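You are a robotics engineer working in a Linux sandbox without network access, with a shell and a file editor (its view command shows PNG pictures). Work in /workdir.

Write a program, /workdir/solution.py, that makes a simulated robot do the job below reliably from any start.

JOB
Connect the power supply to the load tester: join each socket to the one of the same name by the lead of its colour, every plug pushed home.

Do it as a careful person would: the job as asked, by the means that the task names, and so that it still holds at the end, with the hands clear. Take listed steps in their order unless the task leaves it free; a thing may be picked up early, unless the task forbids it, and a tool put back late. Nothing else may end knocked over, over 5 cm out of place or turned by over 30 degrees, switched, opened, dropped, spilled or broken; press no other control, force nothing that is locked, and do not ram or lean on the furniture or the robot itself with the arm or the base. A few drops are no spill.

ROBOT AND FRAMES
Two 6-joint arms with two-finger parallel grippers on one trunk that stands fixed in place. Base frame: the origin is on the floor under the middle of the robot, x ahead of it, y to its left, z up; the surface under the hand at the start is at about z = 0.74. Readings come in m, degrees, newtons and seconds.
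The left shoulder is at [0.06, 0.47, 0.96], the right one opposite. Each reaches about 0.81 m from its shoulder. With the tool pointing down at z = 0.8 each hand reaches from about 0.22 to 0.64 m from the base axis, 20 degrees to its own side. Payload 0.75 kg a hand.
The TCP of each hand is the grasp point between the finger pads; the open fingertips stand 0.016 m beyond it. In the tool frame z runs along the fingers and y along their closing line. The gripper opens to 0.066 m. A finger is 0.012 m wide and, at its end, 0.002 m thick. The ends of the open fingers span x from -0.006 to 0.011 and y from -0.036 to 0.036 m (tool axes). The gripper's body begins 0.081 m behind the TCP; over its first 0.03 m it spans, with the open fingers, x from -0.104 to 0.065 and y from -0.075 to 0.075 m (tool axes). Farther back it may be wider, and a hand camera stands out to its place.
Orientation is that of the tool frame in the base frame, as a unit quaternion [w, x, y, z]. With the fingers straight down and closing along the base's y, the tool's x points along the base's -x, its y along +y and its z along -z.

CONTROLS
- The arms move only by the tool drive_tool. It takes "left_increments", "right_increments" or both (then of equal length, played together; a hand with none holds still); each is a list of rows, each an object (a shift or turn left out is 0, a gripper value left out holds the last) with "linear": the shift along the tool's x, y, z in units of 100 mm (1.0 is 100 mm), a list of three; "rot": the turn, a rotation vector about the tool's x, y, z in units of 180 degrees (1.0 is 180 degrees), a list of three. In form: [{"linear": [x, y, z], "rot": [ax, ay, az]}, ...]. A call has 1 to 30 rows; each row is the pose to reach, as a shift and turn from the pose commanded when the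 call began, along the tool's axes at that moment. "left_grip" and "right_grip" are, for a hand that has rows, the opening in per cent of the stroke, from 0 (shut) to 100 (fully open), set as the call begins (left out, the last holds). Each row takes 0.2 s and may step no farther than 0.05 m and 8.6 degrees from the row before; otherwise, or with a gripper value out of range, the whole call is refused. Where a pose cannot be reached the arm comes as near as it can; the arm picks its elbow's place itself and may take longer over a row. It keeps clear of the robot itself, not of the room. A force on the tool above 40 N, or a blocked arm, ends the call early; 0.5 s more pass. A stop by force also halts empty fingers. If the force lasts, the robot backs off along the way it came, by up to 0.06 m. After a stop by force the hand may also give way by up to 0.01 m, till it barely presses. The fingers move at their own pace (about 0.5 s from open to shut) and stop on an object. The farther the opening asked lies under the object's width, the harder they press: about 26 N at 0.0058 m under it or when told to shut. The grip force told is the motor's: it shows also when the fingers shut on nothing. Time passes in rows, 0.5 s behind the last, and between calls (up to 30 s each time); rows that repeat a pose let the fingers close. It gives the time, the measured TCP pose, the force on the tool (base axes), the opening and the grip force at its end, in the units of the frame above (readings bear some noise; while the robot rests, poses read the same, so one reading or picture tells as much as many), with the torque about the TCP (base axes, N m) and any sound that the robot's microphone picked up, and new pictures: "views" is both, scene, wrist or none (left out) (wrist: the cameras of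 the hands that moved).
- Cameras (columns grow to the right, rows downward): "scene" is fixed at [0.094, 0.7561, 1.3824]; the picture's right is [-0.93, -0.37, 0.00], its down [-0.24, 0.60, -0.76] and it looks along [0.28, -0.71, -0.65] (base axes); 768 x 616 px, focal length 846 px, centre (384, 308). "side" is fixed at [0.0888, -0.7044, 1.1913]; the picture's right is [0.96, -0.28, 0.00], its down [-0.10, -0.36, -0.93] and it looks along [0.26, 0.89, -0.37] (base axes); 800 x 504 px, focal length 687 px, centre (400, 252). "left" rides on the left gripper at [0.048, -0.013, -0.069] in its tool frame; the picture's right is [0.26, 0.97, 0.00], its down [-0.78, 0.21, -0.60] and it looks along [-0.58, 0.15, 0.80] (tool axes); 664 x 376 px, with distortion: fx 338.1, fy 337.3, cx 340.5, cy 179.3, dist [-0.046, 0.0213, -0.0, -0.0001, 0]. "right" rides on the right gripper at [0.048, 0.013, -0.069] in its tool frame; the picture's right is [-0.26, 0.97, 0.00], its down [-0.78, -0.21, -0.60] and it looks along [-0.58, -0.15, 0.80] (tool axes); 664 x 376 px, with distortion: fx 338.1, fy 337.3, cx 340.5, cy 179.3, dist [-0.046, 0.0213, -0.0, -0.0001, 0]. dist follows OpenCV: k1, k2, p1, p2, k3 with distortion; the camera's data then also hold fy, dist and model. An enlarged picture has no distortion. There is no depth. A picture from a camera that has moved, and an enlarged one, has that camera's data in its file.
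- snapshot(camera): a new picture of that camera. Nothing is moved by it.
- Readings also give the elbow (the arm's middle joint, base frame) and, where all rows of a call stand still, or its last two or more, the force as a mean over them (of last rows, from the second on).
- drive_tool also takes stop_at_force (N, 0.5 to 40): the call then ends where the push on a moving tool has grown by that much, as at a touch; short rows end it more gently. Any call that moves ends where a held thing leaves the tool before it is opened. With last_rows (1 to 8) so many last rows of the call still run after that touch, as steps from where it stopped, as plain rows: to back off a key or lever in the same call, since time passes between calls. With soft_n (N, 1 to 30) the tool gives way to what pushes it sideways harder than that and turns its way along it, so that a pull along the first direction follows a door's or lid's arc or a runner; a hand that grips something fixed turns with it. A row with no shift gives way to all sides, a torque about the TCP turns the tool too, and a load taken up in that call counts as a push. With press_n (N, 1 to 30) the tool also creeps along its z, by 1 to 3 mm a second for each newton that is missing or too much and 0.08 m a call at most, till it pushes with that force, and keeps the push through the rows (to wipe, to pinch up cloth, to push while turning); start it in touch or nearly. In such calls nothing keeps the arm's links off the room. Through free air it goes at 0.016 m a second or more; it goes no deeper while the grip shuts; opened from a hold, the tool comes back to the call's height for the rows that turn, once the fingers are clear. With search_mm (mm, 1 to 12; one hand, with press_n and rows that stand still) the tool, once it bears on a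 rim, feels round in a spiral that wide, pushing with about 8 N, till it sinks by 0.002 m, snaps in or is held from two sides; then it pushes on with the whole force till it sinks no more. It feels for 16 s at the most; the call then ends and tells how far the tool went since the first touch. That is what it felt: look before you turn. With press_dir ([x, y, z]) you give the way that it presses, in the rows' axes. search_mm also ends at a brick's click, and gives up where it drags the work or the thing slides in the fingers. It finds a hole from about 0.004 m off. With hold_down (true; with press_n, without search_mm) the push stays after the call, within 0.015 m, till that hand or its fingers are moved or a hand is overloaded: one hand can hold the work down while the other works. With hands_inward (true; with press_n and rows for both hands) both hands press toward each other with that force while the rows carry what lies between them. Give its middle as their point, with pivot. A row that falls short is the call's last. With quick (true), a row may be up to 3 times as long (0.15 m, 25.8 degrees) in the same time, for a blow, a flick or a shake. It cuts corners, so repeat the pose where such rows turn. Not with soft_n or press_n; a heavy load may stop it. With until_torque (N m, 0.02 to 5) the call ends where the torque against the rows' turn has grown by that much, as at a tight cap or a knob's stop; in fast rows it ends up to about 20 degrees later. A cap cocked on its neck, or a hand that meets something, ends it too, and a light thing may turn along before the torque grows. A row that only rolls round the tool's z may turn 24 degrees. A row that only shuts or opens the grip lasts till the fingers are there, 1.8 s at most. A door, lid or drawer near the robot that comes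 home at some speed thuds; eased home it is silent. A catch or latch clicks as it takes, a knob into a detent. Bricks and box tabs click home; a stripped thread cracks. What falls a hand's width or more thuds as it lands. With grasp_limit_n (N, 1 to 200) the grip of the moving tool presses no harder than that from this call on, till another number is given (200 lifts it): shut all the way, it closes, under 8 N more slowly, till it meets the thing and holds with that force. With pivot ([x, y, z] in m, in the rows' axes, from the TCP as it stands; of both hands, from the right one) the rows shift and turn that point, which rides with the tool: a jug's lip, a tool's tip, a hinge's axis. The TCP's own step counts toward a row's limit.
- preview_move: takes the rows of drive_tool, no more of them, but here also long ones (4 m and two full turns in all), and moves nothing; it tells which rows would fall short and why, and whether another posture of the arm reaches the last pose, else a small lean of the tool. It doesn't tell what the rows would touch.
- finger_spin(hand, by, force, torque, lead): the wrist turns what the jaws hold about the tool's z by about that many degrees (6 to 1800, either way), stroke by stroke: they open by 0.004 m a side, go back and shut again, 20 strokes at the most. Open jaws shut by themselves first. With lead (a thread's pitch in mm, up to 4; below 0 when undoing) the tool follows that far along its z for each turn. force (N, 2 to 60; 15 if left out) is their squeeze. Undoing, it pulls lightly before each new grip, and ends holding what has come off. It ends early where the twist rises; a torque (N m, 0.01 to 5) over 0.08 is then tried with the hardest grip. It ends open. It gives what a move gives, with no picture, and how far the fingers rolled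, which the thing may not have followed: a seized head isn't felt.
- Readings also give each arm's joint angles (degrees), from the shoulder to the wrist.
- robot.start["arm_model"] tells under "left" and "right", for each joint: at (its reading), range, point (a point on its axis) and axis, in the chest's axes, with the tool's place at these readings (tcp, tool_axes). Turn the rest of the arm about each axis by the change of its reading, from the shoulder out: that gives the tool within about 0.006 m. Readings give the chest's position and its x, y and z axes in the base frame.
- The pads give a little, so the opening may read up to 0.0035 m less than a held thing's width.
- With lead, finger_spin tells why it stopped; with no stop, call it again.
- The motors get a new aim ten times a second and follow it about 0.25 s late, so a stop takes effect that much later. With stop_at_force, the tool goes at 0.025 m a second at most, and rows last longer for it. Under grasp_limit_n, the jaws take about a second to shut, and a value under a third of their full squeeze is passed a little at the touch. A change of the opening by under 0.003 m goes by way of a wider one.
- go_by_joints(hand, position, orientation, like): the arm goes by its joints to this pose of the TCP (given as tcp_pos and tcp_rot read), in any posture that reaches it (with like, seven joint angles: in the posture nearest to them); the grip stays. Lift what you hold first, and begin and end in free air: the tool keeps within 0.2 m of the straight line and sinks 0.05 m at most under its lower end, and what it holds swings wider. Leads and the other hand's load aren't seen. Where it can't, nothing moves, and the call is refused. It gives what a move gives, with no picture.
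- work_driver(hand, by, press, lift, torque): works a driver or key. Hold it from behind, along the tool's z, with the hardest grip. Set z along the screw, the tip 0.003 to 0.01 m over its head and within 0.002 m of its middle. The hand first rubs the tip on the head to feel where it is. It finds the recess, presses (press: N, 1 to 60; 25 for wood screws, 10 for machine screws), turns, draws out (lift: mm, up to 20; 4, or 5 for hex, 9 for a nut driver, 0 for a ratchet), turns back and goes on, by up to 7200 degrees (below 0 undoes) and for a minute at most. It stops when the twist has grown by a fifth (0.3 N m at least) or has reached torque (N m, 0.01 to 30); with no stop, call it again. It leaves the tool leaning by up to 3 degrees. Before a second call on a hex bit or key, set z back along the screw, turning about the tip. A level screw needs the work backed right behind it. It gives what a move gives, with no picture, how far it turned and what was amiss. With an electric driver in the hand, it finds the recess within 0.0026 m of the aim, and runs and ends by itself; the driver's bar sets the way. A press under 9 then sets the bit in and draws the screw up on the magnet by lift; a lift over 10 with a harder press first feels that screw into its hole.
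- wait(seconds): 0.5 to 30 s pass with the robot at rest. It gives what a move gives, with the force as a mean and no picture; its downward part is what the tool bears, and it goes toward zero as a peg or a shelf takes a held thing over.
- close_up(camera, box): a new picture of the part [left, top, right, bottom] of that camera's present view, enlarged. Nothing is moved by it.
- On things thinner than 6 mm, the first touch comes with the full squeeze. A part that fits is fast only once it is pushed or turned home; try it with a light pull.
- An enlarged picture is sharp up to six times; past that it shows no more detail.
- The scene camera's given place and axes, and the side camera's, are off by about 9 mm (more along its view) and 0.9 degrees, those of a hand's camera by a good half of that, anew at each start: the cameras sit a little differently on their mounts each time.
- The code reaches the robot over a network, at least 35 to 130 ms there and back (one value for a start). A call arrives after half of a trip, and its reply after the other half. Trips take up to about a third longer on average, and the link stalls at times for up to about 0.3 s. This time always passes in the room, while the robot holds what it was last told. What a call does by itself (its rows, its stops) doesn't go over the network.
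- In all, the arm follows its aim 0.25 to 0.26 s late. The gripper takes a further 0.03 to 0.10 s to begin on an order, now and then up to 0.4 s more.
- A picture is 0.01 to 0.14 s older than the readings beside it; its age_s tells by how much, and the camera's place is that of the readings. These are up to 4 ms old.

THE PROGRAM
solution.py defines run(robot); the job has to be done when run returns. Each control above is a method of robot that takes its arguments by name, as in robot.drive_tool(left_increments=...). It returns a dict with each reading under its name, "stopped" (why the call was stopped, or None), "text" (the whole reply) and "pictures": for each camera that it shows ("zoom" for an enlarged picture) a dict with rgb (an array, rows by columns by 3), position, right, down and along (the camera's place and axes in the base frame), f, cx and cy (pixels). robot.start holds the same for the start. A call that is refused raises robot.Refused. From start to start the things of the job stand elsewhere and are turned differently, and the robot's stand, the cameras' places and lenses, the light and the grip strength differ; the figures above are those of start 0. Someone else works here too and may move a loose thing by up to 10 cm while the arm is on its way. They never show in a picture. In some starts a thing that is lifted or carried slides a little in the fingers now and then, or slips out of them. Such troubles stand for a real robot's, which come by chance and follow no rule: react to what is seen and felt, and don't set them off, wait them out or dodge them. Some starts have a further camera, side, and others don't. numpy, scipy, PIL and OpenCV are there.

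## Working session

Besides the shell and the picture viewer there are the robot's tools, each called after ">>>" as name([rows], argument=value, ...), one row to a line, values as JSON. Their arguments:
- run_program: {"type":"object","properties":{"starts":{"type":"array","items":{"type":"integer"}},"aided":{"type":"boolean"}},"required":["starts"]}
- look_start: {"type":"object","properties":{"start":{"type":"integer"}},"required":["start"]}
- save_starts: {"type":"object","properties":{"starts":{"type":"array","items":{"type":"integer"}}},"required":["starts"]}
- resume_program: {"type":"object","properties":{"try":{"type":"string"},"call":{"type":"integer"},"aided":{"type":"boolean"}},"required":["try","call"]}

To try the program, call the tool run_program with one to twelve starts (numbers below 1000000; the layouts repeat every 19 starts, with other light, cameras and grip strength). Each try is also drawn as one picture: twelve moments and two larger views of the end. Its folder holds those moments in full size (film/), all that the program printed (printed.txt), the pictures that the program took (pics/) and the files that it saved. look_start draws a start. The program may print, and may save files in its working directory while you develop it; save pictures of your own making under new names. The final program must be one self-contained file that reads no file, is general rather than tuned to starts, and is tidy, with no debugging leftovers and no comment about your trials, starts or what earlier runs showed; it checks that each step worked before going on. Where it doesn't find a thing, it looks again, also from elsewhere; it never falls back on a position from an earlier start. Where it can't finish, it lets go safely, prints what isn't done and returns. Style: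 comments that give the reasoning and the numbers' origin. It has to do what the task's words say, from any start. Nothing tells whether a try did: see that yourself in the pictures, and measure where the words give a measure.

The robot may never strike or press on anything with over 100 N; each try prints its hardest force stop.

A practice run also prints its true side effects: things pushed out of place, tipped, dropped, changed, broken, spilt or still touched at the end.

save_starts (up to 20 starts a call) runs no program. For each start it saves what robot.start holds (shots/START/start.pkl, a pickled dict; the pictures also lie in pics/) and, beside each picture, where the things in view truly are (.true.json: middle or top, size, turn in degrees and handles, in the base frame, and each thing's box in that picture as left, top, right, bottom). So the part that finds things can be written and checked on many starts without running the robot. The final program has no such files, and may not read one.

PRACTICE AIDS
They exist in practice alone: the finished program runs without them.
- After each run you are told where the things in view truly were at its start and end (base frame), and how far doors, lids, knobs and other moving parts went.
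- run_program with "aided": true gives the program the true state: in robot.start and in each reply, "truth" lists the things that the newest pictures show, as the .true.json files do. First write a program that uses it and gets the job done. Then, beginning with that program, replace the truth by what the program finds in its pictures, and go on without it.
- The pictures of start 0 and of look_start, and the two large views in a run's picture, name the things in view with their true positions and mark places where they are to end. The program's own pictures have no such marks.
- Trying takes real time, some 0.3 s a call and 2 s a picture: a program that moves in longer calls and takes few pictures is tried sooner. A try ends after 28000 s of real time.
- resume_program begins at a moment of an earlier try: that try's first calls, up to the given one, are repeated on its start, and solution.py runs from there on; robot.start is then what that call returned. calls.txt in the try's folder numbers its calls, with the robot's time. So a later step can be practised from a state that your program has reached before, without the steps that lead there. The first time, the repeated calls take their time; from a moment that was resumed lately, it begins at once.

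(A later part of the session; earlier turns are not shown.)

```bash
cd /workdir; cp -r dev dev_021; cat > dev/final.sh <<'E'
#!/bin/bash
# final.sh: the parts without their development lines
cd /workdir; cat dev/p[0-9]*.py | grep -v '# dev$' > ${1:-solution.py}; python3 -m py_compile ${1:-solution.py} && wc -l ${1:-solution.py}
E
bash dev/final.sh v/fin.py; awk 'length>120{print FILENAME":"FNR": "length}' v/fin.py | wc -l; awk 'length>120{print FNR": "$0}' v/fin.py | cut -c1-170; python3 -c "import pyflakes" ; python3 -c "import pycodestyle"; cat dev/replay.py
```

```text
2046 v/fin.py
33
273:         self.body = Solid(0, section(P['back'], half + P['grow'], P['hh']), section(P['front'], half + P['grow'], P['hh']))
761:             self.note(self.robot.go_by_joints(hand=arm.hand, position=arm.command[:3, 3].tolist(), orientation=[w, x, y, z]))
797:         self.send({arm: arm.commands([arm.nearest(T) for T in poses + poses[-1:] * pause]) for arm, poses in rows.items()},
892:             wide = fit_edges(view, self.panels[box], expected, expected, 4 * spread + spread_of(2, 0.2), (8, 5, 3, 1.5, 0.7))
902:         arm_spread = np.r_[np.array([0.3, 0.5, 0.5, 3, 3, 3]) * DEG, np.array([1.5, 1, 2.5]) * MM, np.full(3, 0.4 * DEG)]
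1076:             distinct = np.unique(np.c_[ahead / (1.5 * MM), ways / (2 * DEG)].round()[order], axis=0, return_index=True)[1]
1272:         return cost if cost >= HOPELESS else cost + cramp(arm, self.bench, T @ pose((0, 0, -0.04)), station.width + PLAY_ROOM)
1300:         misses = sum(colour == station.colour and math.dist(point, station.T[:3, 3]) < 15 * MM for colour, point in self.misses)
1325:                 snag = self.snag(station, others) + DRAGGING * any(station.ringed(other) for other in others if not other.ends)
1359:             tip = place(root, (-TAIL - length * (2 * ellipe(m) / ellipk(m) - 1), side * length * 2 * np.sqrt(m) / ellipk(m), 0))
1363:             found[spot] = self.option(self.plugger(colour, end), station, home, True)[0] + 0.2 * ((bend / DEG - 100) / 15) ** 2
1374:         lanes = itertools.product(np.arange(DECK_X + 0.082, self.bench.wall - 0.06, 0.012), (-0.025, 0.005, 0.035, 0.07))
1399:             cost += 1 + 0.5 * self.shifts[colour] + DRAGGING * (len(lead.ends) - len(options)) + self.uneven(spot, rest + loops)
1402:         if len(lead.ends) == 2 and (not plugged.issuperset(AFTER[colour]) or any(len(other.ends) == 1 for other in rest)):
1438:         plain = [(lead.colour, None) for lead in sorted(pile, key=lambda lead: (len(lead.ends), COLOURS.index(lead.colour)))
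1478:         return list(self.rig.travel({**idle, **goals}, dict.fromkeys(goals, opening), look=goals).values()) if goals else []
1483:         return self.look_at(targets, dict.fromkeys(targets, turned(yaw * DEG, 0, roll * DEG) @ tool_axes(lean * DEG)), distance)
1512:         for arm, box, inner, yaw, distance in zip(self.arms, ('tester', 'supply'), (0.045, -0.015), (-20, 42), (0.26, 0.3)):
1513:             search(self.look_at({arm: place(bench.boxes[box], (0, inner, 0.035))}, {arm: turned(yaw * DEG) @ tool_axes(35 * DEG)}, distance))
1545:         for depth, apart, lean, yaw, opening in ((0.28, 0.16, -18, -15, STROKE), (0.24, 0.24, -18, 0, STROKE), (0.24, 0.2, 0, -15, 0)):
1546:             targets = {arm: (self.bench.wall - depth, self.bench.middle + aside + side * apart, TABLE) for arm, side in sides.items()}
1547:             views += self.look_at(targets, {arm: turned(side * yaw * DEG) @ tool_axes(lean * DEG) for arm, side in sides.items()},
1573:             leads = {colour: chart.lead(colour, loose(colour)[::-1], bench.open_ends(colour)) for colour in filter(loose, sighted)}
1643:         fit = max((fit_edges(view, Plug(colour), T, T, spread, (4, 2, 1.2, 0.7)) for T in guesses), key=lambda fit: fit.found)
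1759:                 mating.socket = self.eyes.see_socket(rig.drive({arm: mating.at(-gap, y, z)}, 5, 1, look=[arm])[arm], hold)
1761:                 if cramp(arm, self.bench, hold.carrying(self.bench.home(hold.colour, hold.end)), hold.station.width) >= HOPELESS:
1801:             self.rig.send({arm: arm.commands([self.at(*point) for point in points], np.array(forces, float) @ self.socket[:3, :3].T)})
1813:         self.push([(depth + x, y, z) for x in (-0.5, 0, 0.3, 0.5, 0.5)], [(share * force, 0, 0) for share in (0, 0.2, 0.6, 1, 1)])
1817:             self.push([self.nose + (1.2 if depths[-1] < 1 else 2.5, 0, 0)] * len(ROCKING), [(force, *way) for way in ROCKING])
1904:         self.hands.carry(there if len(self.hands.holds) == 2 else [shifted(T, (x - T[0, 3], 0, 0)) for T in plugs], pace=10)
1975:         others = [loop for loop in self.planner.loops.values() if loop.colour != colour and (loop.colour, end) in bench.plugged]
2015:             hands.carry([shifted(T, max(LYING + CARRY - T[2, 3], 0) * UP) for T in back], lifted(spot.plugs, CARRY, SLACK))
2027:                 self.rig.drive({hold.arm: shifted(hold.arm.tool, (LYING + 0.01 - hold.plug[2, 3]) * UP)}, 8, touching=True)
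"""replay(run dir[, source]) runs a program against a try's recorded replies and returns its globals."""
import pickle, os, sys, json, cv2, numpy as np
class Over(BaseException): pass
class Replay:
    class Refused(Exception): pass
    def __init__(self, d, upto=None):
        self.d, self.calls, self.k, self.upto = d, pickle.load(open(d + '/calls.pkl', 'rb')), 0, upto
        import glob
        self.files = {}
        for cam in ('left', 'right', 'scene', 'side', 'zoom'):
            fs = sorted(glob.glob(f'{d}/pics/*_{cam}.png'), key=lambda f: int(os.path.basename(f).split('_')[0]))
            ks = [k for k, c in enumerate(self.calls) if isinstance(c[2], dict) and cam in c[2]['pictures']]
            self.files.update({(k, cam): f for k, f in zip(ks[::-1], fs[::-1])})
        self.start = self.full(0)
    def full(self, k):
        r = dict(self.calls[k][2]); r['pictures'] = {n: dict(p) for n, p in r['pictures'].items()}
        for n, p in r['pictures'].items():
            im = cv2.imread(self.files[k, n]) if (k, n) in self.files else None
            p['rgb'] = im[..., ::-1].copy() if im is not None else np.zeros((376, 664, 3), np.uint8)
        return r
    def __getattr__(self, name):
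        def call(**kw):
            self.k += 1
            if self.k >= len(self.calls) or (self.upto and self.k > self.upto): raise Over
            if self.calls[self.k][0] != name: print('DIVERGED at', self.k, name, self.calls[self.k][0]); raise Over
            if isinstance(self.calls[self.k][2], str): raise self.Refused(self.calls[self.k][2])
            return self.full(self.k)
        return call
def replay(d, src=None, upto=None, hook=None):
    G = {'__name__': 'sol', 'REPLAY': True}
    exec(compile(open(src or d + '/solution.py').read(), 'sol', 'exec'), G)
    if hook: hook(G)
    R = Replay(d, upto)
    try: G['run'](R)
    except Over: pass
    return GTraceback (most recent call last):
  File "<string>", line 1, in <module>
    import pyflakes
ModuleNotFoundError: No module named 'pyflakes'
Traceback (most recent call last):
  File "<string>", line 1, in <module>
    import pycodestyle
ModuleNotFoundError: No module named 'pycodestyle'
```

```bash
cd /workdir && ls dev && wc -l dev/p*.py && cat dev/final.sh dev/build.sh && cat dev/p1.py
```

```text
base.py
build.sh
cab.py
ch.py
cl.py
dist.py
e1.py
e10.py
e11.py
e12.py
e13.py
e2.py
e20.py
e3.py
e4.py
e5.py
e6.py
e7.py
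e8.py
e9.py
ed.py
f.sh
final.sh
holds.py
jump.py
lib.py
mont.py
old_p2.py
old_p4.py
old_p5.py
old_p6.py
old_panelfit.py
p1.py
p2.py
p3.py
p4.py
p5.py
p6.py
p7.py
p8.py
pic.py
rec.py
replay.py
rp.py
starts.json
sumy.py
t1.py
t10.py
t11.py
t12.py
t13.py
t14.py
t15.py
t16.py
t17.py
t18.py
t2.py
t20.py
t21.py
t22.py
t23.py
t24.py
t25.py
t26.py
t27.py
t28.py
t29.py
t3.py
t30.py
t31.py
t32.py
t33.py
t34.py
t35.py
t4.py
t5.py
t6.py
t7.py
t8.py
t9.py
tr.py
vis0.py
   149 dev/p1.py
   363 dev/p2.py
    72 dev/p3.py
   388 dev/p4.py
   148 dev/p5.py
   342 dev/p6.py
   392 dev/p7.py
   228 dev/p8.py
     8 dev/pic.py
  2090 total
#!/bin/bash
# final.sh: the parts without their development lines
cd /workdir; cat dev/p[0-9]*.py | grep -v '# dev$' > ${1:-solution.py}; python3 -m py_compile ${1:-solution.py} && wc -l ${1:-solution.py}
#!/bin/bash
# build.sh [experiment]: the parts, an experiment's run() if given, and the recorder
cd /workdir; cat dev/p[0-9]*.py ${1:+dev/$1.py} dev/rec.py > solution.py; python3 -m py_compile solution.py && wc -l solution.py
import collections
import contextlib
import copy
import functools
import itertools
import math
import random

import cv2
import numpy as np
from scipy import ndimage
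from scipy.optimize import least_squares
from scipy.spatial import cKDTree
from scipy.spatial.transform import Rotation
from scipy.special import ellipe, ellipk

MM = 0.001
DEG = np.pi / 180
HANDS = ('left', 'right')
UP = np.array([0.0, 0.0, 1.0])


# ---------------------------------------------------------------- poses
# A pose is a 4 x 4 matrix. A step is six numbers, a shift and a rotation
# vector, in the pose's own axes.

def pose(position=(0, 0, 0), rotation=np.eye(3)):
    T = np.eye(4)
    T[:3, :3], T[:3, 3] = rotation, position
    return T


def turn(vector):
    return cv2.Rodrigues(np.asarray(vector, float))[0]


def turned(yaw=0.0, pitch=0.0, roll=0.0):
    return turn((0, 0, yaw)) @ turn((0, pitch, 0)) @ turn((roll, 0, 0))


def inverse(T):
    return pose(-T[:3, :3].T @ T[:3, 3], T[:3, :3].T)


def stepped(T, step):
    return T @ pose(step[:3], turn(step[3:]))


def step_to(A, B):
    D = inverse(A) @ B
    return np.r_[D[:3, 3], Rotation.from_matrix(D[:3, :3]).as_rotvec()]


def between(A, B, share):
    return stepped(A, share * step_to(A, B))


def shifted(T, shift):
    return pose(shift) @ T


def place(T, points):
    return np.asarray(points) @ T[:3, :3].T + T[:3, 3]


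def heading(T):
    return np.arctan2(T[1, 0], T[0, 0])


def wrap(angle):
    return (angle + np.pi) % (2 * np.pi) - np.pi


def norm(v):
    return np.linalg.norm(v, axis=-1)


def unit(v):
    return v / np.maximum(norm(v), 1e-12)[..., None]


def carried(T):
    """The matrix that turns a step of T's parent frame into the same step in T's axes."""
    R = T[:3, :3].T
    return np.block([[R, -R @ np.cross(np.eye(3), T[:3, 3])], [np.zeros((3, 3)), R]])


def tool_axes(lean):
    """Fingers closing along y and pointing down, leaning their tips towards +x."""
    return turned(pitch=-lean) @ np.diag([-1.0, 1.0, -1.0])


class Chain:
    """One arm's kinematics, from the model that the robot gives at the start."""

    def __init__(self, model, chest):
        real = [k for k, axis in enumerate(model['axis']) if np.any(axis)]
        self.real = real
        self.limits = np.array(model['range'])[real] * DEG
        self.axes = unit(np.array(model['axis'], float)[real])
        self.points = np.array(model['point'])[real] + chest
        axes = Rotation.from_matrix(np.array(model['tool_axes']).T).as_matrix()
        self.tool = pose(np.array(model['tcp']) + chest, axes)
        # Turn every joint back to its zero, where the arm stands upright.
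        back = -np.array(model['at'])[real] * DEG
        self.tool, (self.axes, self.points) = self.forward(back), self.hinges(back)
        self.shoulder, elbow, wrist = self.points[[1, 2, 4]]
        self.upper, self.fore = norm(elbow - self.shoulder), norm(wrist - elbow)
        self.crank = np.arctan2(*(elbow - self.shoulder)[[0, 2]])
        self.wrist = place(inverse(self.tool), wrist)

    def links(self, q):
        frames, T = [], np.eye(4)
        for axis, point, angle in zip(self.axes, self.points, q):
            R = turn(axis * angle)
            T = T @ pose(point - R @ point, R)
            frames.append(T)
        return np.array(frames)

    def hinges(self, q):
        """Each joint's axis and a point on it."""
        frames = self.links(q)
        axes, points = (np.einsum('kij,kj->ki', frames[:, :3, :3], v) for v in (self.axes, self.points))
        return axes, points + frames[:, :3, 3]

    def forward(self, q):
        return self.links(q)[-1] @ self.tool

    def margin(self, q):
        """How far these angles keep every joint from its end and the wrist from going straight.
        The robot itself stays about 4 degrees short of a joint's end."""
        low, high = self.limits.T
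        return min(min((q - low).min(), (high - q).min()) - 4 * DEG, q[4] - 6 * DEG)

    def joints(self, T):
        """The elbow-up joint angles for a tool pose, or None if it is too far."""
        w = place(T, self.wrist) - self.shoulder
        out, far = np.hypot(w[0], w[1]), norm(w)
        cosine = (self.upper ** 2 + far ** 2 - self.fore ** 2) / (2 * self.upper * far)
        if abs(cosine) > 1:
            return None
        upper = np.arctan2(out, w[2]) - np.arccos(cosine)
        fore = np.arctan2(out - self.upper * np.sin(upper), w[2] - self.upper * np.cos(upper))
        swing = np.arctan2(w[1], w[0])
        M = turned(swing, fore).T @ T[:3, :3] @ self.tool[:3, :3].T
        spin = np.sign(self.axes[:, 2])
        return np.array([swing * spin[0], upper - self.crank, fore - upper + self.crank,
                         np.arctan2(M[1, 2], M[0, 2]) * spin[3], np.arccos(np.clip(M[2, 2], -1, 1)),
                         np.arctan2(M[2, 1], -M[2, 0]) * spin[5]])
```

```bash
cd /workdir && cat dev/p2.py dev/p3.py
```

```text
# ---------------------------------------------------------------- the things
# Sizes in mm, measured in close-up pictures of the parts.

COLOURS = ('orange', 'blue', 'red', 'yellow', 'green')
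DARK = len(COLOURS)  # the fingers' "colour"
# Hue and how far it may stray, in degrees. Overexposed yellow drifts to 60.
HUES = {'red': (1, 11), 'orange': (24, 9), 'yellow': (49, 14), 'green': (132, 20), 'blue': (220, 16)}
# A box's frame: on the table under the middle of its panel, x into the box.
BOXES = {'supply': (140, 150, 86), 'tester': (110, 260, 58)}  # depth, width, height
SOCKETS = {
    'supply': {'orange': (46.7, 26.0), 'blue': (-6.0, 26.0), 'red': (-52.6, 26.0),
               'yellow': (14.3, 62.2), 'green': (-30.3, 62.2)},
    'tester': {'orange': (98.8, 27.0), 'yellow': (42.2, 27.0), 'blue': (-6.4, 27.0),
               'green': (-52.9, 27.0), 'red': (-103.5, 27.0)}}
WIDTH = {'orange': 42.4, 'blue': 17.2, 'red': 25.6, 'yellow': 21.4, 'green': 13.0}
NOSE_HEIGHT = {c: 6.0 if c == 'red' else 9.6 for c in COLOURS}
FRAME_HEIGHT = {c: 16.7 if c == 'red' else 20.4 for c in COLOURS}
FRAME_RIM = 6.6
# The same in metres.
TABLE = 0.74
CABLE, RADIUS = 0.4, 3 * MM  # the cable's length between the boots, and its radius
TAIL = 21 * MM               # from a plug's middle to the end of its boot
NOSE = 22.6 * MM             # from a plug's middle to the end of its nose
HOME = 12.9 * MM             # from a plug's middle to the panel, when it is home
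LYING = TABLE + 6.5 * MM     # the height of a lying plug's middle
P = dict(front=12.9, back=-12.9, r=1.2, bw=1.6, bh=5.0, tail=-21.0, tw=3.6, nose=22.6, nw=2.1, grow=-0.05, hh=6.45)
F = dict(x0=-1.5, x1=8.2, y0=0.05, t=2.6, zt=16.0, a=0.358, b=0.207, c=0.098, d=0.416)


def socket_at(box, colour):
    return np.array([0.0, *SOCKETS[box][colour]]) * MM


class Solid:
    """A convex body between two rectangles that stand across one axis. Each rectangle
    is given as its place on that axis and its ranges on the other two, in mm."""

    def __init__(self, axis, first, second):
        corners = [np.insert([u, v], axis, at) for at, us, vs in (first, second) for u in us for v in vs]
        self.corners = np.array(corners, float) * MM
        # Corners are numbered in binary; a face is the four that agree in one bit.
        faces = [self.corners[[k for k in range(8) if (k >> bit & 1) == side]] for bit in range(3) for side in (0, 1)]
        normals = unit(np.array([np.cross(f[3] - f[0], f[2] - f[1]) for f in faces]))
        middles = np.mean(faces, 1)
        self.normals = normals * np.sign(((middles - self.corners.mean(0)) * normals).sum(1))[:, None]
        self.offsets = (self.normals * middles).sum(1)

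    def outline(self, eye, pitch, trim, bevel=0.0):
        """Points on the silhouette as seen from `eye`: rows of place, direction, the way
        out and the edge's number. Corners are left out by `trim`."""
        facing, rows = self.normals @ eye > self.offsets, [np.zeros((0, 10))]
        for k, bit in itertools.product(range(8), range(3)):
            sides = [2 * b + (k >> b & 1) for b in range(3) if b != bit]
            if k >> bit & 1 or facing[sides[0]] == facing[sides[1]]:
                continue
            a, b = self.corners[[k, k | 1 << bit]]
            along, length = unit(b - a), norm(b - a) - 2 * trim * MM
            count = max(2, int(round(length / MM / pitch)))
            points = (a + b) / 2 + np.outer((np.arange(count) + 0.5) / count - 0.5, along) * length
            ridge = self.normals[sides].sum(0)
            out = unit(np.cross(along, a - eye))
            out *= np.sign(out @ ridge)
            rows.append(np.c_[points + bevel * MM * (out - ridge), np.tile([*along, *out, 3 * k + bit], (count, 1))])
        return np.concatenate(rows)

    def entry(self, eye, points, grown=0.0):
        """Where the ray from `eye` through each point enters, as a share of the way to
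        the point; infinite where it misses."""
        speed = (points - eye) @ self.normals.T
        share = (self.offsets + grown * MM - self.normals @ eye) / np.where(np.abs(speed) < 1e-12, 1e-12, speed)
        enter = np.where(speed < 0, share, 0).max(-1)
        return np.where(enter <= np.where(speed >= 0, share, np.inf).min(-1), enter, np.inf)


class Edges:
    """Points on a thing's edges, each with the edge's direction, the way out of the
    coloured patch, the edge's number and the patch's colour."""

    def __init__(self, rows):
        self.rows = rows
        self.points, self.along, self.out = rows[:, :3], rows[:, 3:6], rows[:, 6:9]
        self.segment, self.colour = rows[:, 9].astype(int), rows[:, 10].astype(int)

    def only(self, chosen):
        return Edges(self.rows[chosen])


def tinted(rows, colour, first=0):
    return np.c_[rows[:, :9], rows[:, 9] + first, np.full(len(rows), colour)]


class Panel:
    """A box's panel. Its edges are those of the sockets' coloured frames."""
    depth = 2.5

    def __init__(self, box):
        rows = []
        for k, colour in enumerate(COLOURS):
            y, z = SOCKETS[box][colour]
            w, h = (WIDTH[colour] + FRAME_RIM) / 2, FRAME_HEIGHT[colour] / 2
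            frame = Solid(0, *((x, (y - w, y + w), (z - h, z + h)) for x in (0, 1)))
            rows.append(tinted(frame.outline(socket_at(box, colour) - (1e3, 0, 0), 1.5, 2), k, 24 * k))
        self.frames = Edges(np.concatenate(rows))
        depth, width, height = BOXES[box]
        self.case = Solid(0, *((x, (-width / 2, width / 2), (0, height)) for x in (0, depth)))

    def edges(self, eye):
        return self.frames


@functools.lru_cache(None)
class Plug:
    """A plug's shape, about its middle, with x along its nose: a cream nose, a coloured
    body with rounded edges, and a black boot that tapers to the cable."""
    depth = 1.5

    def __init__(self, colour):
        def section(x, half_width, half_height):
            return x, (-half_width, half_width), (-half_height, half_height)

        self.colour, half, nose = COLOURS.index(colour), WIDTH[colour] / 2, NOSE_HEIGHT[colour] / 2
        self.body = Solid(0, section(P['back'], half + P['grow'], P['hh']), section(P['front'], half + P['grow'], P['hh']))
        self.nose = Solid(0, section(P['front'], half - P['nw'], nose), section(P['nose'], half - P['nw'], nose))
        self.boot = Solid(0, section(P['tail'], P['tw'], P['tw']), section(P['back'], half - P['bw'], P['bh']))
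        self.stub = Solid(0, section(P['tail'] - 10, 2.5, 2.5), section(P['tail'], 2.5, 2.5))
        self.parts = (self.body, self.stub, self.boot, self.nose)

    def edges(self, eye):
        """Where the body's colour ends: its own silhouette, and the other parts' before it."""
        rows = self.body.outline(eye, 1.0, 1.5, P['r'])
        free = [part.entry(eye, rows[:, :3], 0.5) > 1 for part in (self.nose, self.boot)]
        found = [tinted(rows[free[0] & free[1]], self.colour)]
        for k, part in enumerate((self.nose, self.boot)):
            rows = part.outline(eye, 1.0, 1.0) * np.r_[np.ones(6), -np.ones(3), 1]
            behind = self.body.entry(eye, rows[:, :3] - 0.8 * MM * rows[:, 6:9])
            found.append(tinted(rows[(behind > 0.98) & (behind < np.inf)], self.colour, 24 * (k + 1)))
        return Edges(np.concatenate(found))


class Fingers:
    """The two fingers at some opening, in the tool frame."""
    depth = 1.5

    def __init__(self, opening, length=30):
        def section(up, side):
            inner = opening / MM / 2 + F['y0']
            return (F['zt'] - up, (F['x0'] - F['a'] * up, F['x1'] + F['b'] * up),
                    (side * (inner + F['c'] * up), side * (inner + F['t'] + F['d'] * up)))

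        self.top = (F['zt'] - length) * MM
        self.solids = [Solid(2, section(0, side), section(length, side)) for side in (-1, 1)]

    def edges(self, eye):
        rows = np.concatenate([tinted(solid.outline(eye, 1.0, 0.5), DARK, 24 * k)
                               for k, solid in enumerate(self.solids)])
        return Edges(rows[rows[:, 2] > self.top + 1e-5])


@functools.lru_cache(None)
def hand_points(opening):
    """Points on the outside of the fingers, the rail and both camera mounts, in the tool frame."""
    fingers = Fingers(opening, 65).solids
    points = [(1 - k) * solid.corners[:4] + k * solid.corners[4:] for solid in fingers for k in np.linspace(0, 1, 7)]
    rail = itertools.product((-22, 22), np.linspace(-75, 75, 16), (-72, -95))
    front = itertools.product(np.linspace(-104, -30, 5), (-22, 22), [-81])
    rear = itertools.product((40, 65), (-25, 25), (-57, -81))
    return np.concatenate(points + [np.array([*rail, *front, *rear]) * MM])


# ---------------------------------------------------------------- pictures

def colour_scores(rgb):
    """For each pixel and each of COLOURS, 0 to 1: how surely it has that colour. The last
    score is darkness, as a logarithm, so that its steps don't depend on the exposure."""
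    hsv = cv2.cvtColor(np.float32(rgb) / 255, cv2.COLOR_RGB2HSV)
    vivid = np.clip((hsv[..., 1] - 0.24) / 0.16, 0, 1) * np.clip((hsv[..., 1] * hsv[..., 2] - 0.04) / 0.04, 0, 1)
    scores = []
    for colour in COLOURS:
        hue, spread = HUES[colour]
        off = np.abs((hsv[..., 0] - hue + 180) % 360 - 180)
        scores.append(vivid * np.clip((spread - off) / 4 + 0.5, 0, 1))
    return np.stack(scores + [-np.log(np.clip(hsv[..., 2], 0.2, 0.6))], -1)


def sample(image, uv):
    uv = np.float32(uv)
    return cv2.remap(image, uv[..., 0], uv[..., 1], cv2.INTER_LINEAR, borderMode=cv2.BORDER_REPLICATE)


class View:
    """A picture with its camera's lens. `screens` lists what is known to block the sight:
    (solid, the camera's pose in that solid's frame, margin in mm)."""

    def __init__(self, picture):
        self.rgb = np.float32(picture['rgb'])
        self.size = np.array(self.rgb.shape[1::-1])
        self.f = np.array([picture['f'], picture.get('fy', picture['f'])])
        # The centre is given from the picture's corner; pixels are counted by their middles.
        self.centre = np.array([picture['cx'], picture['cy']]) - 0.5
        self.k1, self.k2 = picture.get('dist', (0, 0))[:2]
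        axes = np.array([picture['right'], picture['down'], picture['along']]).T
        self.read = pose(picture['position'], Rotation.from_matrix(axes).as_matrix())
        self.screens = []
        self.arm = self.q = self.opening = None  # whose camera took it, at what joint angles and opening

    def fingers(self, margin):
        """The hand's own fingers, as screens."""
        return [(solid, self.arm.mount, margin) for solid in Fingers(self.opening, 75).solids]

    def project(self, X):
        xy = X[..., :2] / np.maximum(X[..., 2:], 1e-3)
        r2 = np.minimum((xy ** 2).sum(-1, keepdims=True), 3.0)
        return xy * (1 + self.k1 * r2 + self.k2 * r2 ** 2) * self.f + self.centre

    def rays(self, uv):
        bent = (np.asarray(uv, float) - self.centre) / self.f
        xy = bent
        for _ in range(4):
            r2 = (xy ** 2).sum(-1, keepdims=True)
            xy = bent / (1 + self.k1 * r2 + self.k2 * r2 ** 2)
        return unit(np.concatenate([xy, np.ones_like(xy[..., :1])], -1))

    def shows(self, X):
        """Which points, in the camera's axes, are in the picture and not hidden."""
        uv = self.project(X)
        seen = ((uv >= 3) & (uv <= self.size - 4)).all(-1) & (X[..., 2] > 0.01)
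        for solid, camera, margin in self.screens:
            seen &= solid.entry(camera[:3, 3], place(camera, X), margin) >= 1
        return seen


def find_edges(view, uv, normal, colour, reach, depth):
    """Look along each normal, up to `reach` pixels, for the place where its colour ends.
    The colour is to fill `depth` pixels before it. Gives the offsets and their worth."""
    side = int(np.clip(depth, 2, 5))
    steps = np.arange(-reach - side, reach + side + 1)
    scores = colour_scores(sample(view.rgb, uv[:, None] + steps[:, None] * normal[:, None]))
    total = np.cumsum(scores[np.arange(len(uv)), :, colour], 1)
    total = np.pad(total, ((0, 0), (1, 0)))
    fall = (2 * total[:, side:-side] - total[:, :-2 * side] - total[:, 2 * side:]) / side
    places = np.arange(fall.shape[1]) - reach - 0.5
    best = np.argmax(fall - 0.3 * (places / (reach + 1)) ** 2, 1)
    offset, worth = places[best], fall[np.arange(len(uv)), best]
    # Finer: where the pixels are half way between the colours on the two sides.
    half = min(side + 0.5, 3.0)
    steps = np.linspace(-half, half, 13)
    for _ in range(2):
        line = sample(view.rgb, uv[:, None] + (offset[:, None] + steps)[..., None] * normal[:, None])
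        line = line - 0.7 * line.mean(-1, keepdims=True)
        inner, outer = line[:, :2].mean(1), line[:, -2:].mean(1)
        change = inner - outer
        share = np.einsum('nkc,nc->nk', line - outer[:, None], change) / ((change ** 2).sum(1)[:, None] + 1)
        share = np.clip(share, -0.2, 1.2)
        offset = offset + np.clip((share.mean(1) - 0.5) * 2 * half * 13 / 12, -1.5, 1.5)
    return offset, np.clip((worth - 0.25) / 0.3, 0, 1) * np.clip(norm(change) / 12, 0, 1)


class Fit:
    """A thing's pose in a camera's axes, what the picture alone tells of it (the
    curvature and slope of its misfit for a step), and how many edge points were found."""

    def __init__(self, T, information, pull, found, expected):
        self.T, self.information, self.pull = T, information, pull
        self.found, self.expected, self.share = found, expected, found / max(expected, 1)


def fit_edges(view, thing, T, prior, spread, reaches=(4, 2, 1, 0.5)):
    """Move the pose T till the thing's edges lie on the picture's. `prior` is the pose
    believed beforehand and `spread` the covariance of a step from it. The search narrows
    through `reaches`, in mm."""
    stiffness = np.linalg.inv(spread)
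    for reach in reaches:
        edges = thing.edges(inverse(T)[:3, 3])
        edges = edges.only(view.shows(place(T, edges.points)))
        points = edges.points
        if len(points) < 6:
            return Fit(T, np.zeros((6, 6)), np.zeros(6), 0, len(points))
        scale = view.f[0] * MM / place(T, points.mean(0))[2]
        pixels = int(np.clip(round(reach * scale), 2, 150))
        uv, along, out = (view.project(place(T, points + 1e-4 * way)) for way in (0, edges.along, edges.out))
        normal = unit(along - uv)[:, ::-1] * (1, -1)
        normal *= np.where((normal * (out - uv)).sum(1) < 0, -1, 1)[:, None]
        offset, worth = find_edges(view, uv, normal, edges.colour, pixels, thing.depth * scale)
        target = uv + offset[:, None] * normal
        # The points of one edge share its error, so together they count as two or three.
        crowd = np.maximum(np.bincount(edges.segment)[edges.segment] / 2.5, 1)
        noise = np.hypot(0.2, 0.04 * scale)

        def misses(pose_):
            return ((view.project(place(pose_, points)) - target) * normal).sum(1)

        for narrowing in (0.7, 0.45, 0.3, 0.2):
            miss = misses(T)
            J = np.stack([(misses(stepped(T, d)) - miss) / 1e-5 for d in np.eye(6) * 1e-5], 1)
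            band = max(pixels * narrowing, 2 * noise)
            weight = worth / (1 + (miss / band) ** 2) ** 2 / crowd / max(noise, band / 3) ** 2
            information = J.T @ (weight[:, None] * J)
            pull = J.T @ (weight * miss)
            step = -np.linalg.solve(information + stiffness, pull + stiffness @ step_to(prior, T))
            T = stepped(T, step)
    hit = (worth > 0.3) & (np.abs(misses(T)) < max(0.9, 0.25 * scale))
    fit = Fit(T, information, pull + information @ step, int(hit.sum()), len(points))
    fit.edges, fit.hit, fit.target, fit.normal, fit.worth, fit.miss = edges, hit, target, normal, worth, misses(T) / scale  # dev
    return fit


def spread_of(shift, angle):
    return np.diag(np.r_[np.ones(3) * shift * MM, np.ones(3) * angle * DEG] ** 2)


def frame_blobs(view):
    """Hollow patches of colour, as (colour, ray to the middle, angular width)."""
    blobs, scores = [], colour_scores(view.rgb)
    for k, colour in enumerate(COLOURS):
        mask = np.uint8(scores[..., k] > 0.4)
        for contour in cv2.findContours(mask, cv2.RETR_EXTERNAL, cv2.CHAIN_APPROX_SIMPLE)[0]:
            hull = cv2.convexHull(contour)
            moments = cv2.moments(hull)
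            if moments['m00'] < 40:
                continue
            middle = np.array([moments['m10'], moments['m01']]) / moments['m00']
            core = middle + 0.25 * (hull[:, 0] - middle)
            if sample(np.float32(mask), core[None]).mean() < 0.35:
                blobs.append((colour, view.rays(middle), max(cv2.minAreaRect(hull)[1]) / view.f[0]))
    return blobs


def find_panel(view, camera, box, table):
    """Find a box by its pattern of frames, knowing only that it stands on the table and
    faces the robot. Gives its Fit, or None."""
    blobs, best, R = frame_blobs(view), None, camera[:3, :3].T
    tried = set()
    for pair in itertools.combinations(blobs, 2):
        if pair[0][0] == pair[1][0]:
            continue
        across = [np.eye(3) - np.outer(ray, ray) for _, ray, _ in pair]
        shift = -np.linalg.solve(sum(across) + 1e-9 * np.eye(3),
                                 sum(A @ R @ socket_at(box, b[0]) for A, b in zip(across, pair)))
        T = pose(shift, R)
        if shift[2] < 0.03 or abs((camera @ T)[2, 3] - table) > 0.06:
            continue
        matched = {}
        for k, (colour, ray, width) in enumerate(blobs):
            X = place(T, socket_at(box, colour))
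            size = width * norm(X) / MM / (WIDTH[colour] + FRAME_RIM)
            if norm(X - ray * (X @ ray)) < 0.011 and 0.5 < size < 1.9:
                matched[colour] = k
        key = tuple(sorted(matched.values()))
        if len(matched) < 3 or key in tried:
            continue
        tried.add(key)

        def misses(step):
            X = place(stepped(T, step), [socket_at(box, blobs[k][0]) for k in key])
            return np.r_[(unit(X) - [blobs[k][1] for k in key]).ravel() / 0.004, step[3:] / (4 * DEG)]

        near = stepped(T, least_squares(misses, np.zeros(6), loss='soft_l1', x_scale=0.01).x)
        fit = fit_edges(view, Panel(box), near, T, spread_of(40, 5))
        if fit.found > 70 and (best is None or fit.found > best.found):
            best = fit
    return best


def plug_patches(view, camera, colour, level):
    """Patches of a lead's colour that are thicker than its cable, each as the point where
    the ray through its middle meets that level. The cable's radius is 3 mm and the thinnest
    plug's half width 6.5 mm; the threshold lies between them."""
    mask = np.uint8(colour_scores(view.rgb)[..., COLOURS.index(colour)] > 0.45)
    mask = cv2.morphologyEx(mask, cv2.MORPH_CLOSE, np.ones((3, 3), np.uint8))
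    radius = cv2.distanceTransform(mask, cv2.DIST_L2, 5) - 0.5
    rows, columns = np.nonzero(radius > 2)
    rays = view.rays(np.c_[columns, rows])
    far = (level - camera[2, 3]) / np.minimum(rays @ camera[2, :3], -1e-3)
    thick = (radius[rows, columns] * far * rays[:, 2] ** 1.5 / view.f[0] > 4.4 * MM) & (far < 1.0)
    core = np.zeros_like(mask)
    core[rows[thick], columns[thick]] = 1
    labels = cv2.connectedComponents(core)[1][rows, columns]
    return [place(camera, (rays * far[:, None])[labels == k].mean(0)) for k in np.unique(labels[thick])]


class Patch:
    """The pixels about a place in a picture, to compare a plug's looks with."""

    def __init__(self, view, middle, colour):
        across = unit(np.cross(middle, (0, 1, 0)))
        grid = np.stack(np.meshgrid(*[np.arange(-33, 34, 1.75) * MM] * 2), -1).reshape(-1, 2)
        points = middle + grid @ [across, np.cross(unit(middle), across)]
        self.points = points[view.shows(points)]
        rgb = sample(view.rgb, view.project(np.r_[self.points, [middle]])[None])
        self.tint = colour_scores(rgb)[0, :-1, colour]
        self.light = rgb[0, :-1].max(-1)

    def likeness(self, plug, T):
        """0 to 1: body and cable coloured, nothing of that colour round them, the boot
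        darker than the nose."""
        back = inverse(T)
        points = place(back, self.points)
        entries = np.array([part.entry(back[:3, 3], points) for part in plug.parts])
        label = np.where(entries.min(0) < np.inf, entries.argmin(0), 4)

        def mean(values, part, unseen):
            return (values[label == part].sum() + unseen) / ((label == part).sum() + 1)

        body = mean(self.tint, 0, 0)
        stray = self.tint[label >= 2].sum() / ((label == 0).sum() + 20)
        usual = mean(self.light, 0, 100)
        contrast = np.clip((mean(self.light, 3, 0.7 * usual) - mean(self.light, 2, 0.7 * usual)) / usual, -0.5, 0.5)
        return 0.5 * (body - stray) + 0.2 * mean(self.tint, 1, 0.5) + 0.6 * contrast


def find_plugs(view, camera, colour, table, wanted, expected=None):
    """The plugs of that colour that lie on the table at places which `wanted` accepts.
    Gives their Fits, each with a `likeness`. Seen at a flat angle, a patch tells little of
    a plug's heading, so the pose where one is `expected` is tried as well."""
    plug, fits, back = Plug(colour), [], inverse(camera)
    choices = [[pose(point - MM * UP, turned(yaw)) for yaw in np.arange(0, 360, 15) * DEG]
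               for point in plug_patches(view, camera, colour, table + 7.5 * MM) if wanted(point)]
    for guesses in choices + ([] if expected is None else [[expected]]):
        guesses = back @ guesses
        if not view.shows(guesses[0, :3, 3]):
            continue
        patch = Patch(view, guesses[0, :3, 3], plug.colour)
        guess = max(guesses, key=lambda T: patch.likeness(plug, T))
        # Flat on the table, or propped up by a cable: the latter has to show in the picture.
        flat, propped = (np.diag([8 * MM, 8 * MM, lift * MM, tilt * DEG, tilt * DEG, 25 * DEG]) ** 2
                         for lift, tilt in ((1.0, 1.5), (4.0, 12.0)))
        fit = fit_edges(view, plug, guess, guess, flat, (5, 3, 1.5, 0.7))
        other = fit_edges(view, plug, fit.T, guess, propped, (3, 2, 1.2, 0.7))
        if other.share > fit.share + 0.15:
            fit = other
        fit.likeness = patch.likeness(plug, fit.T)
        fits.append(fit)
    return fits
```

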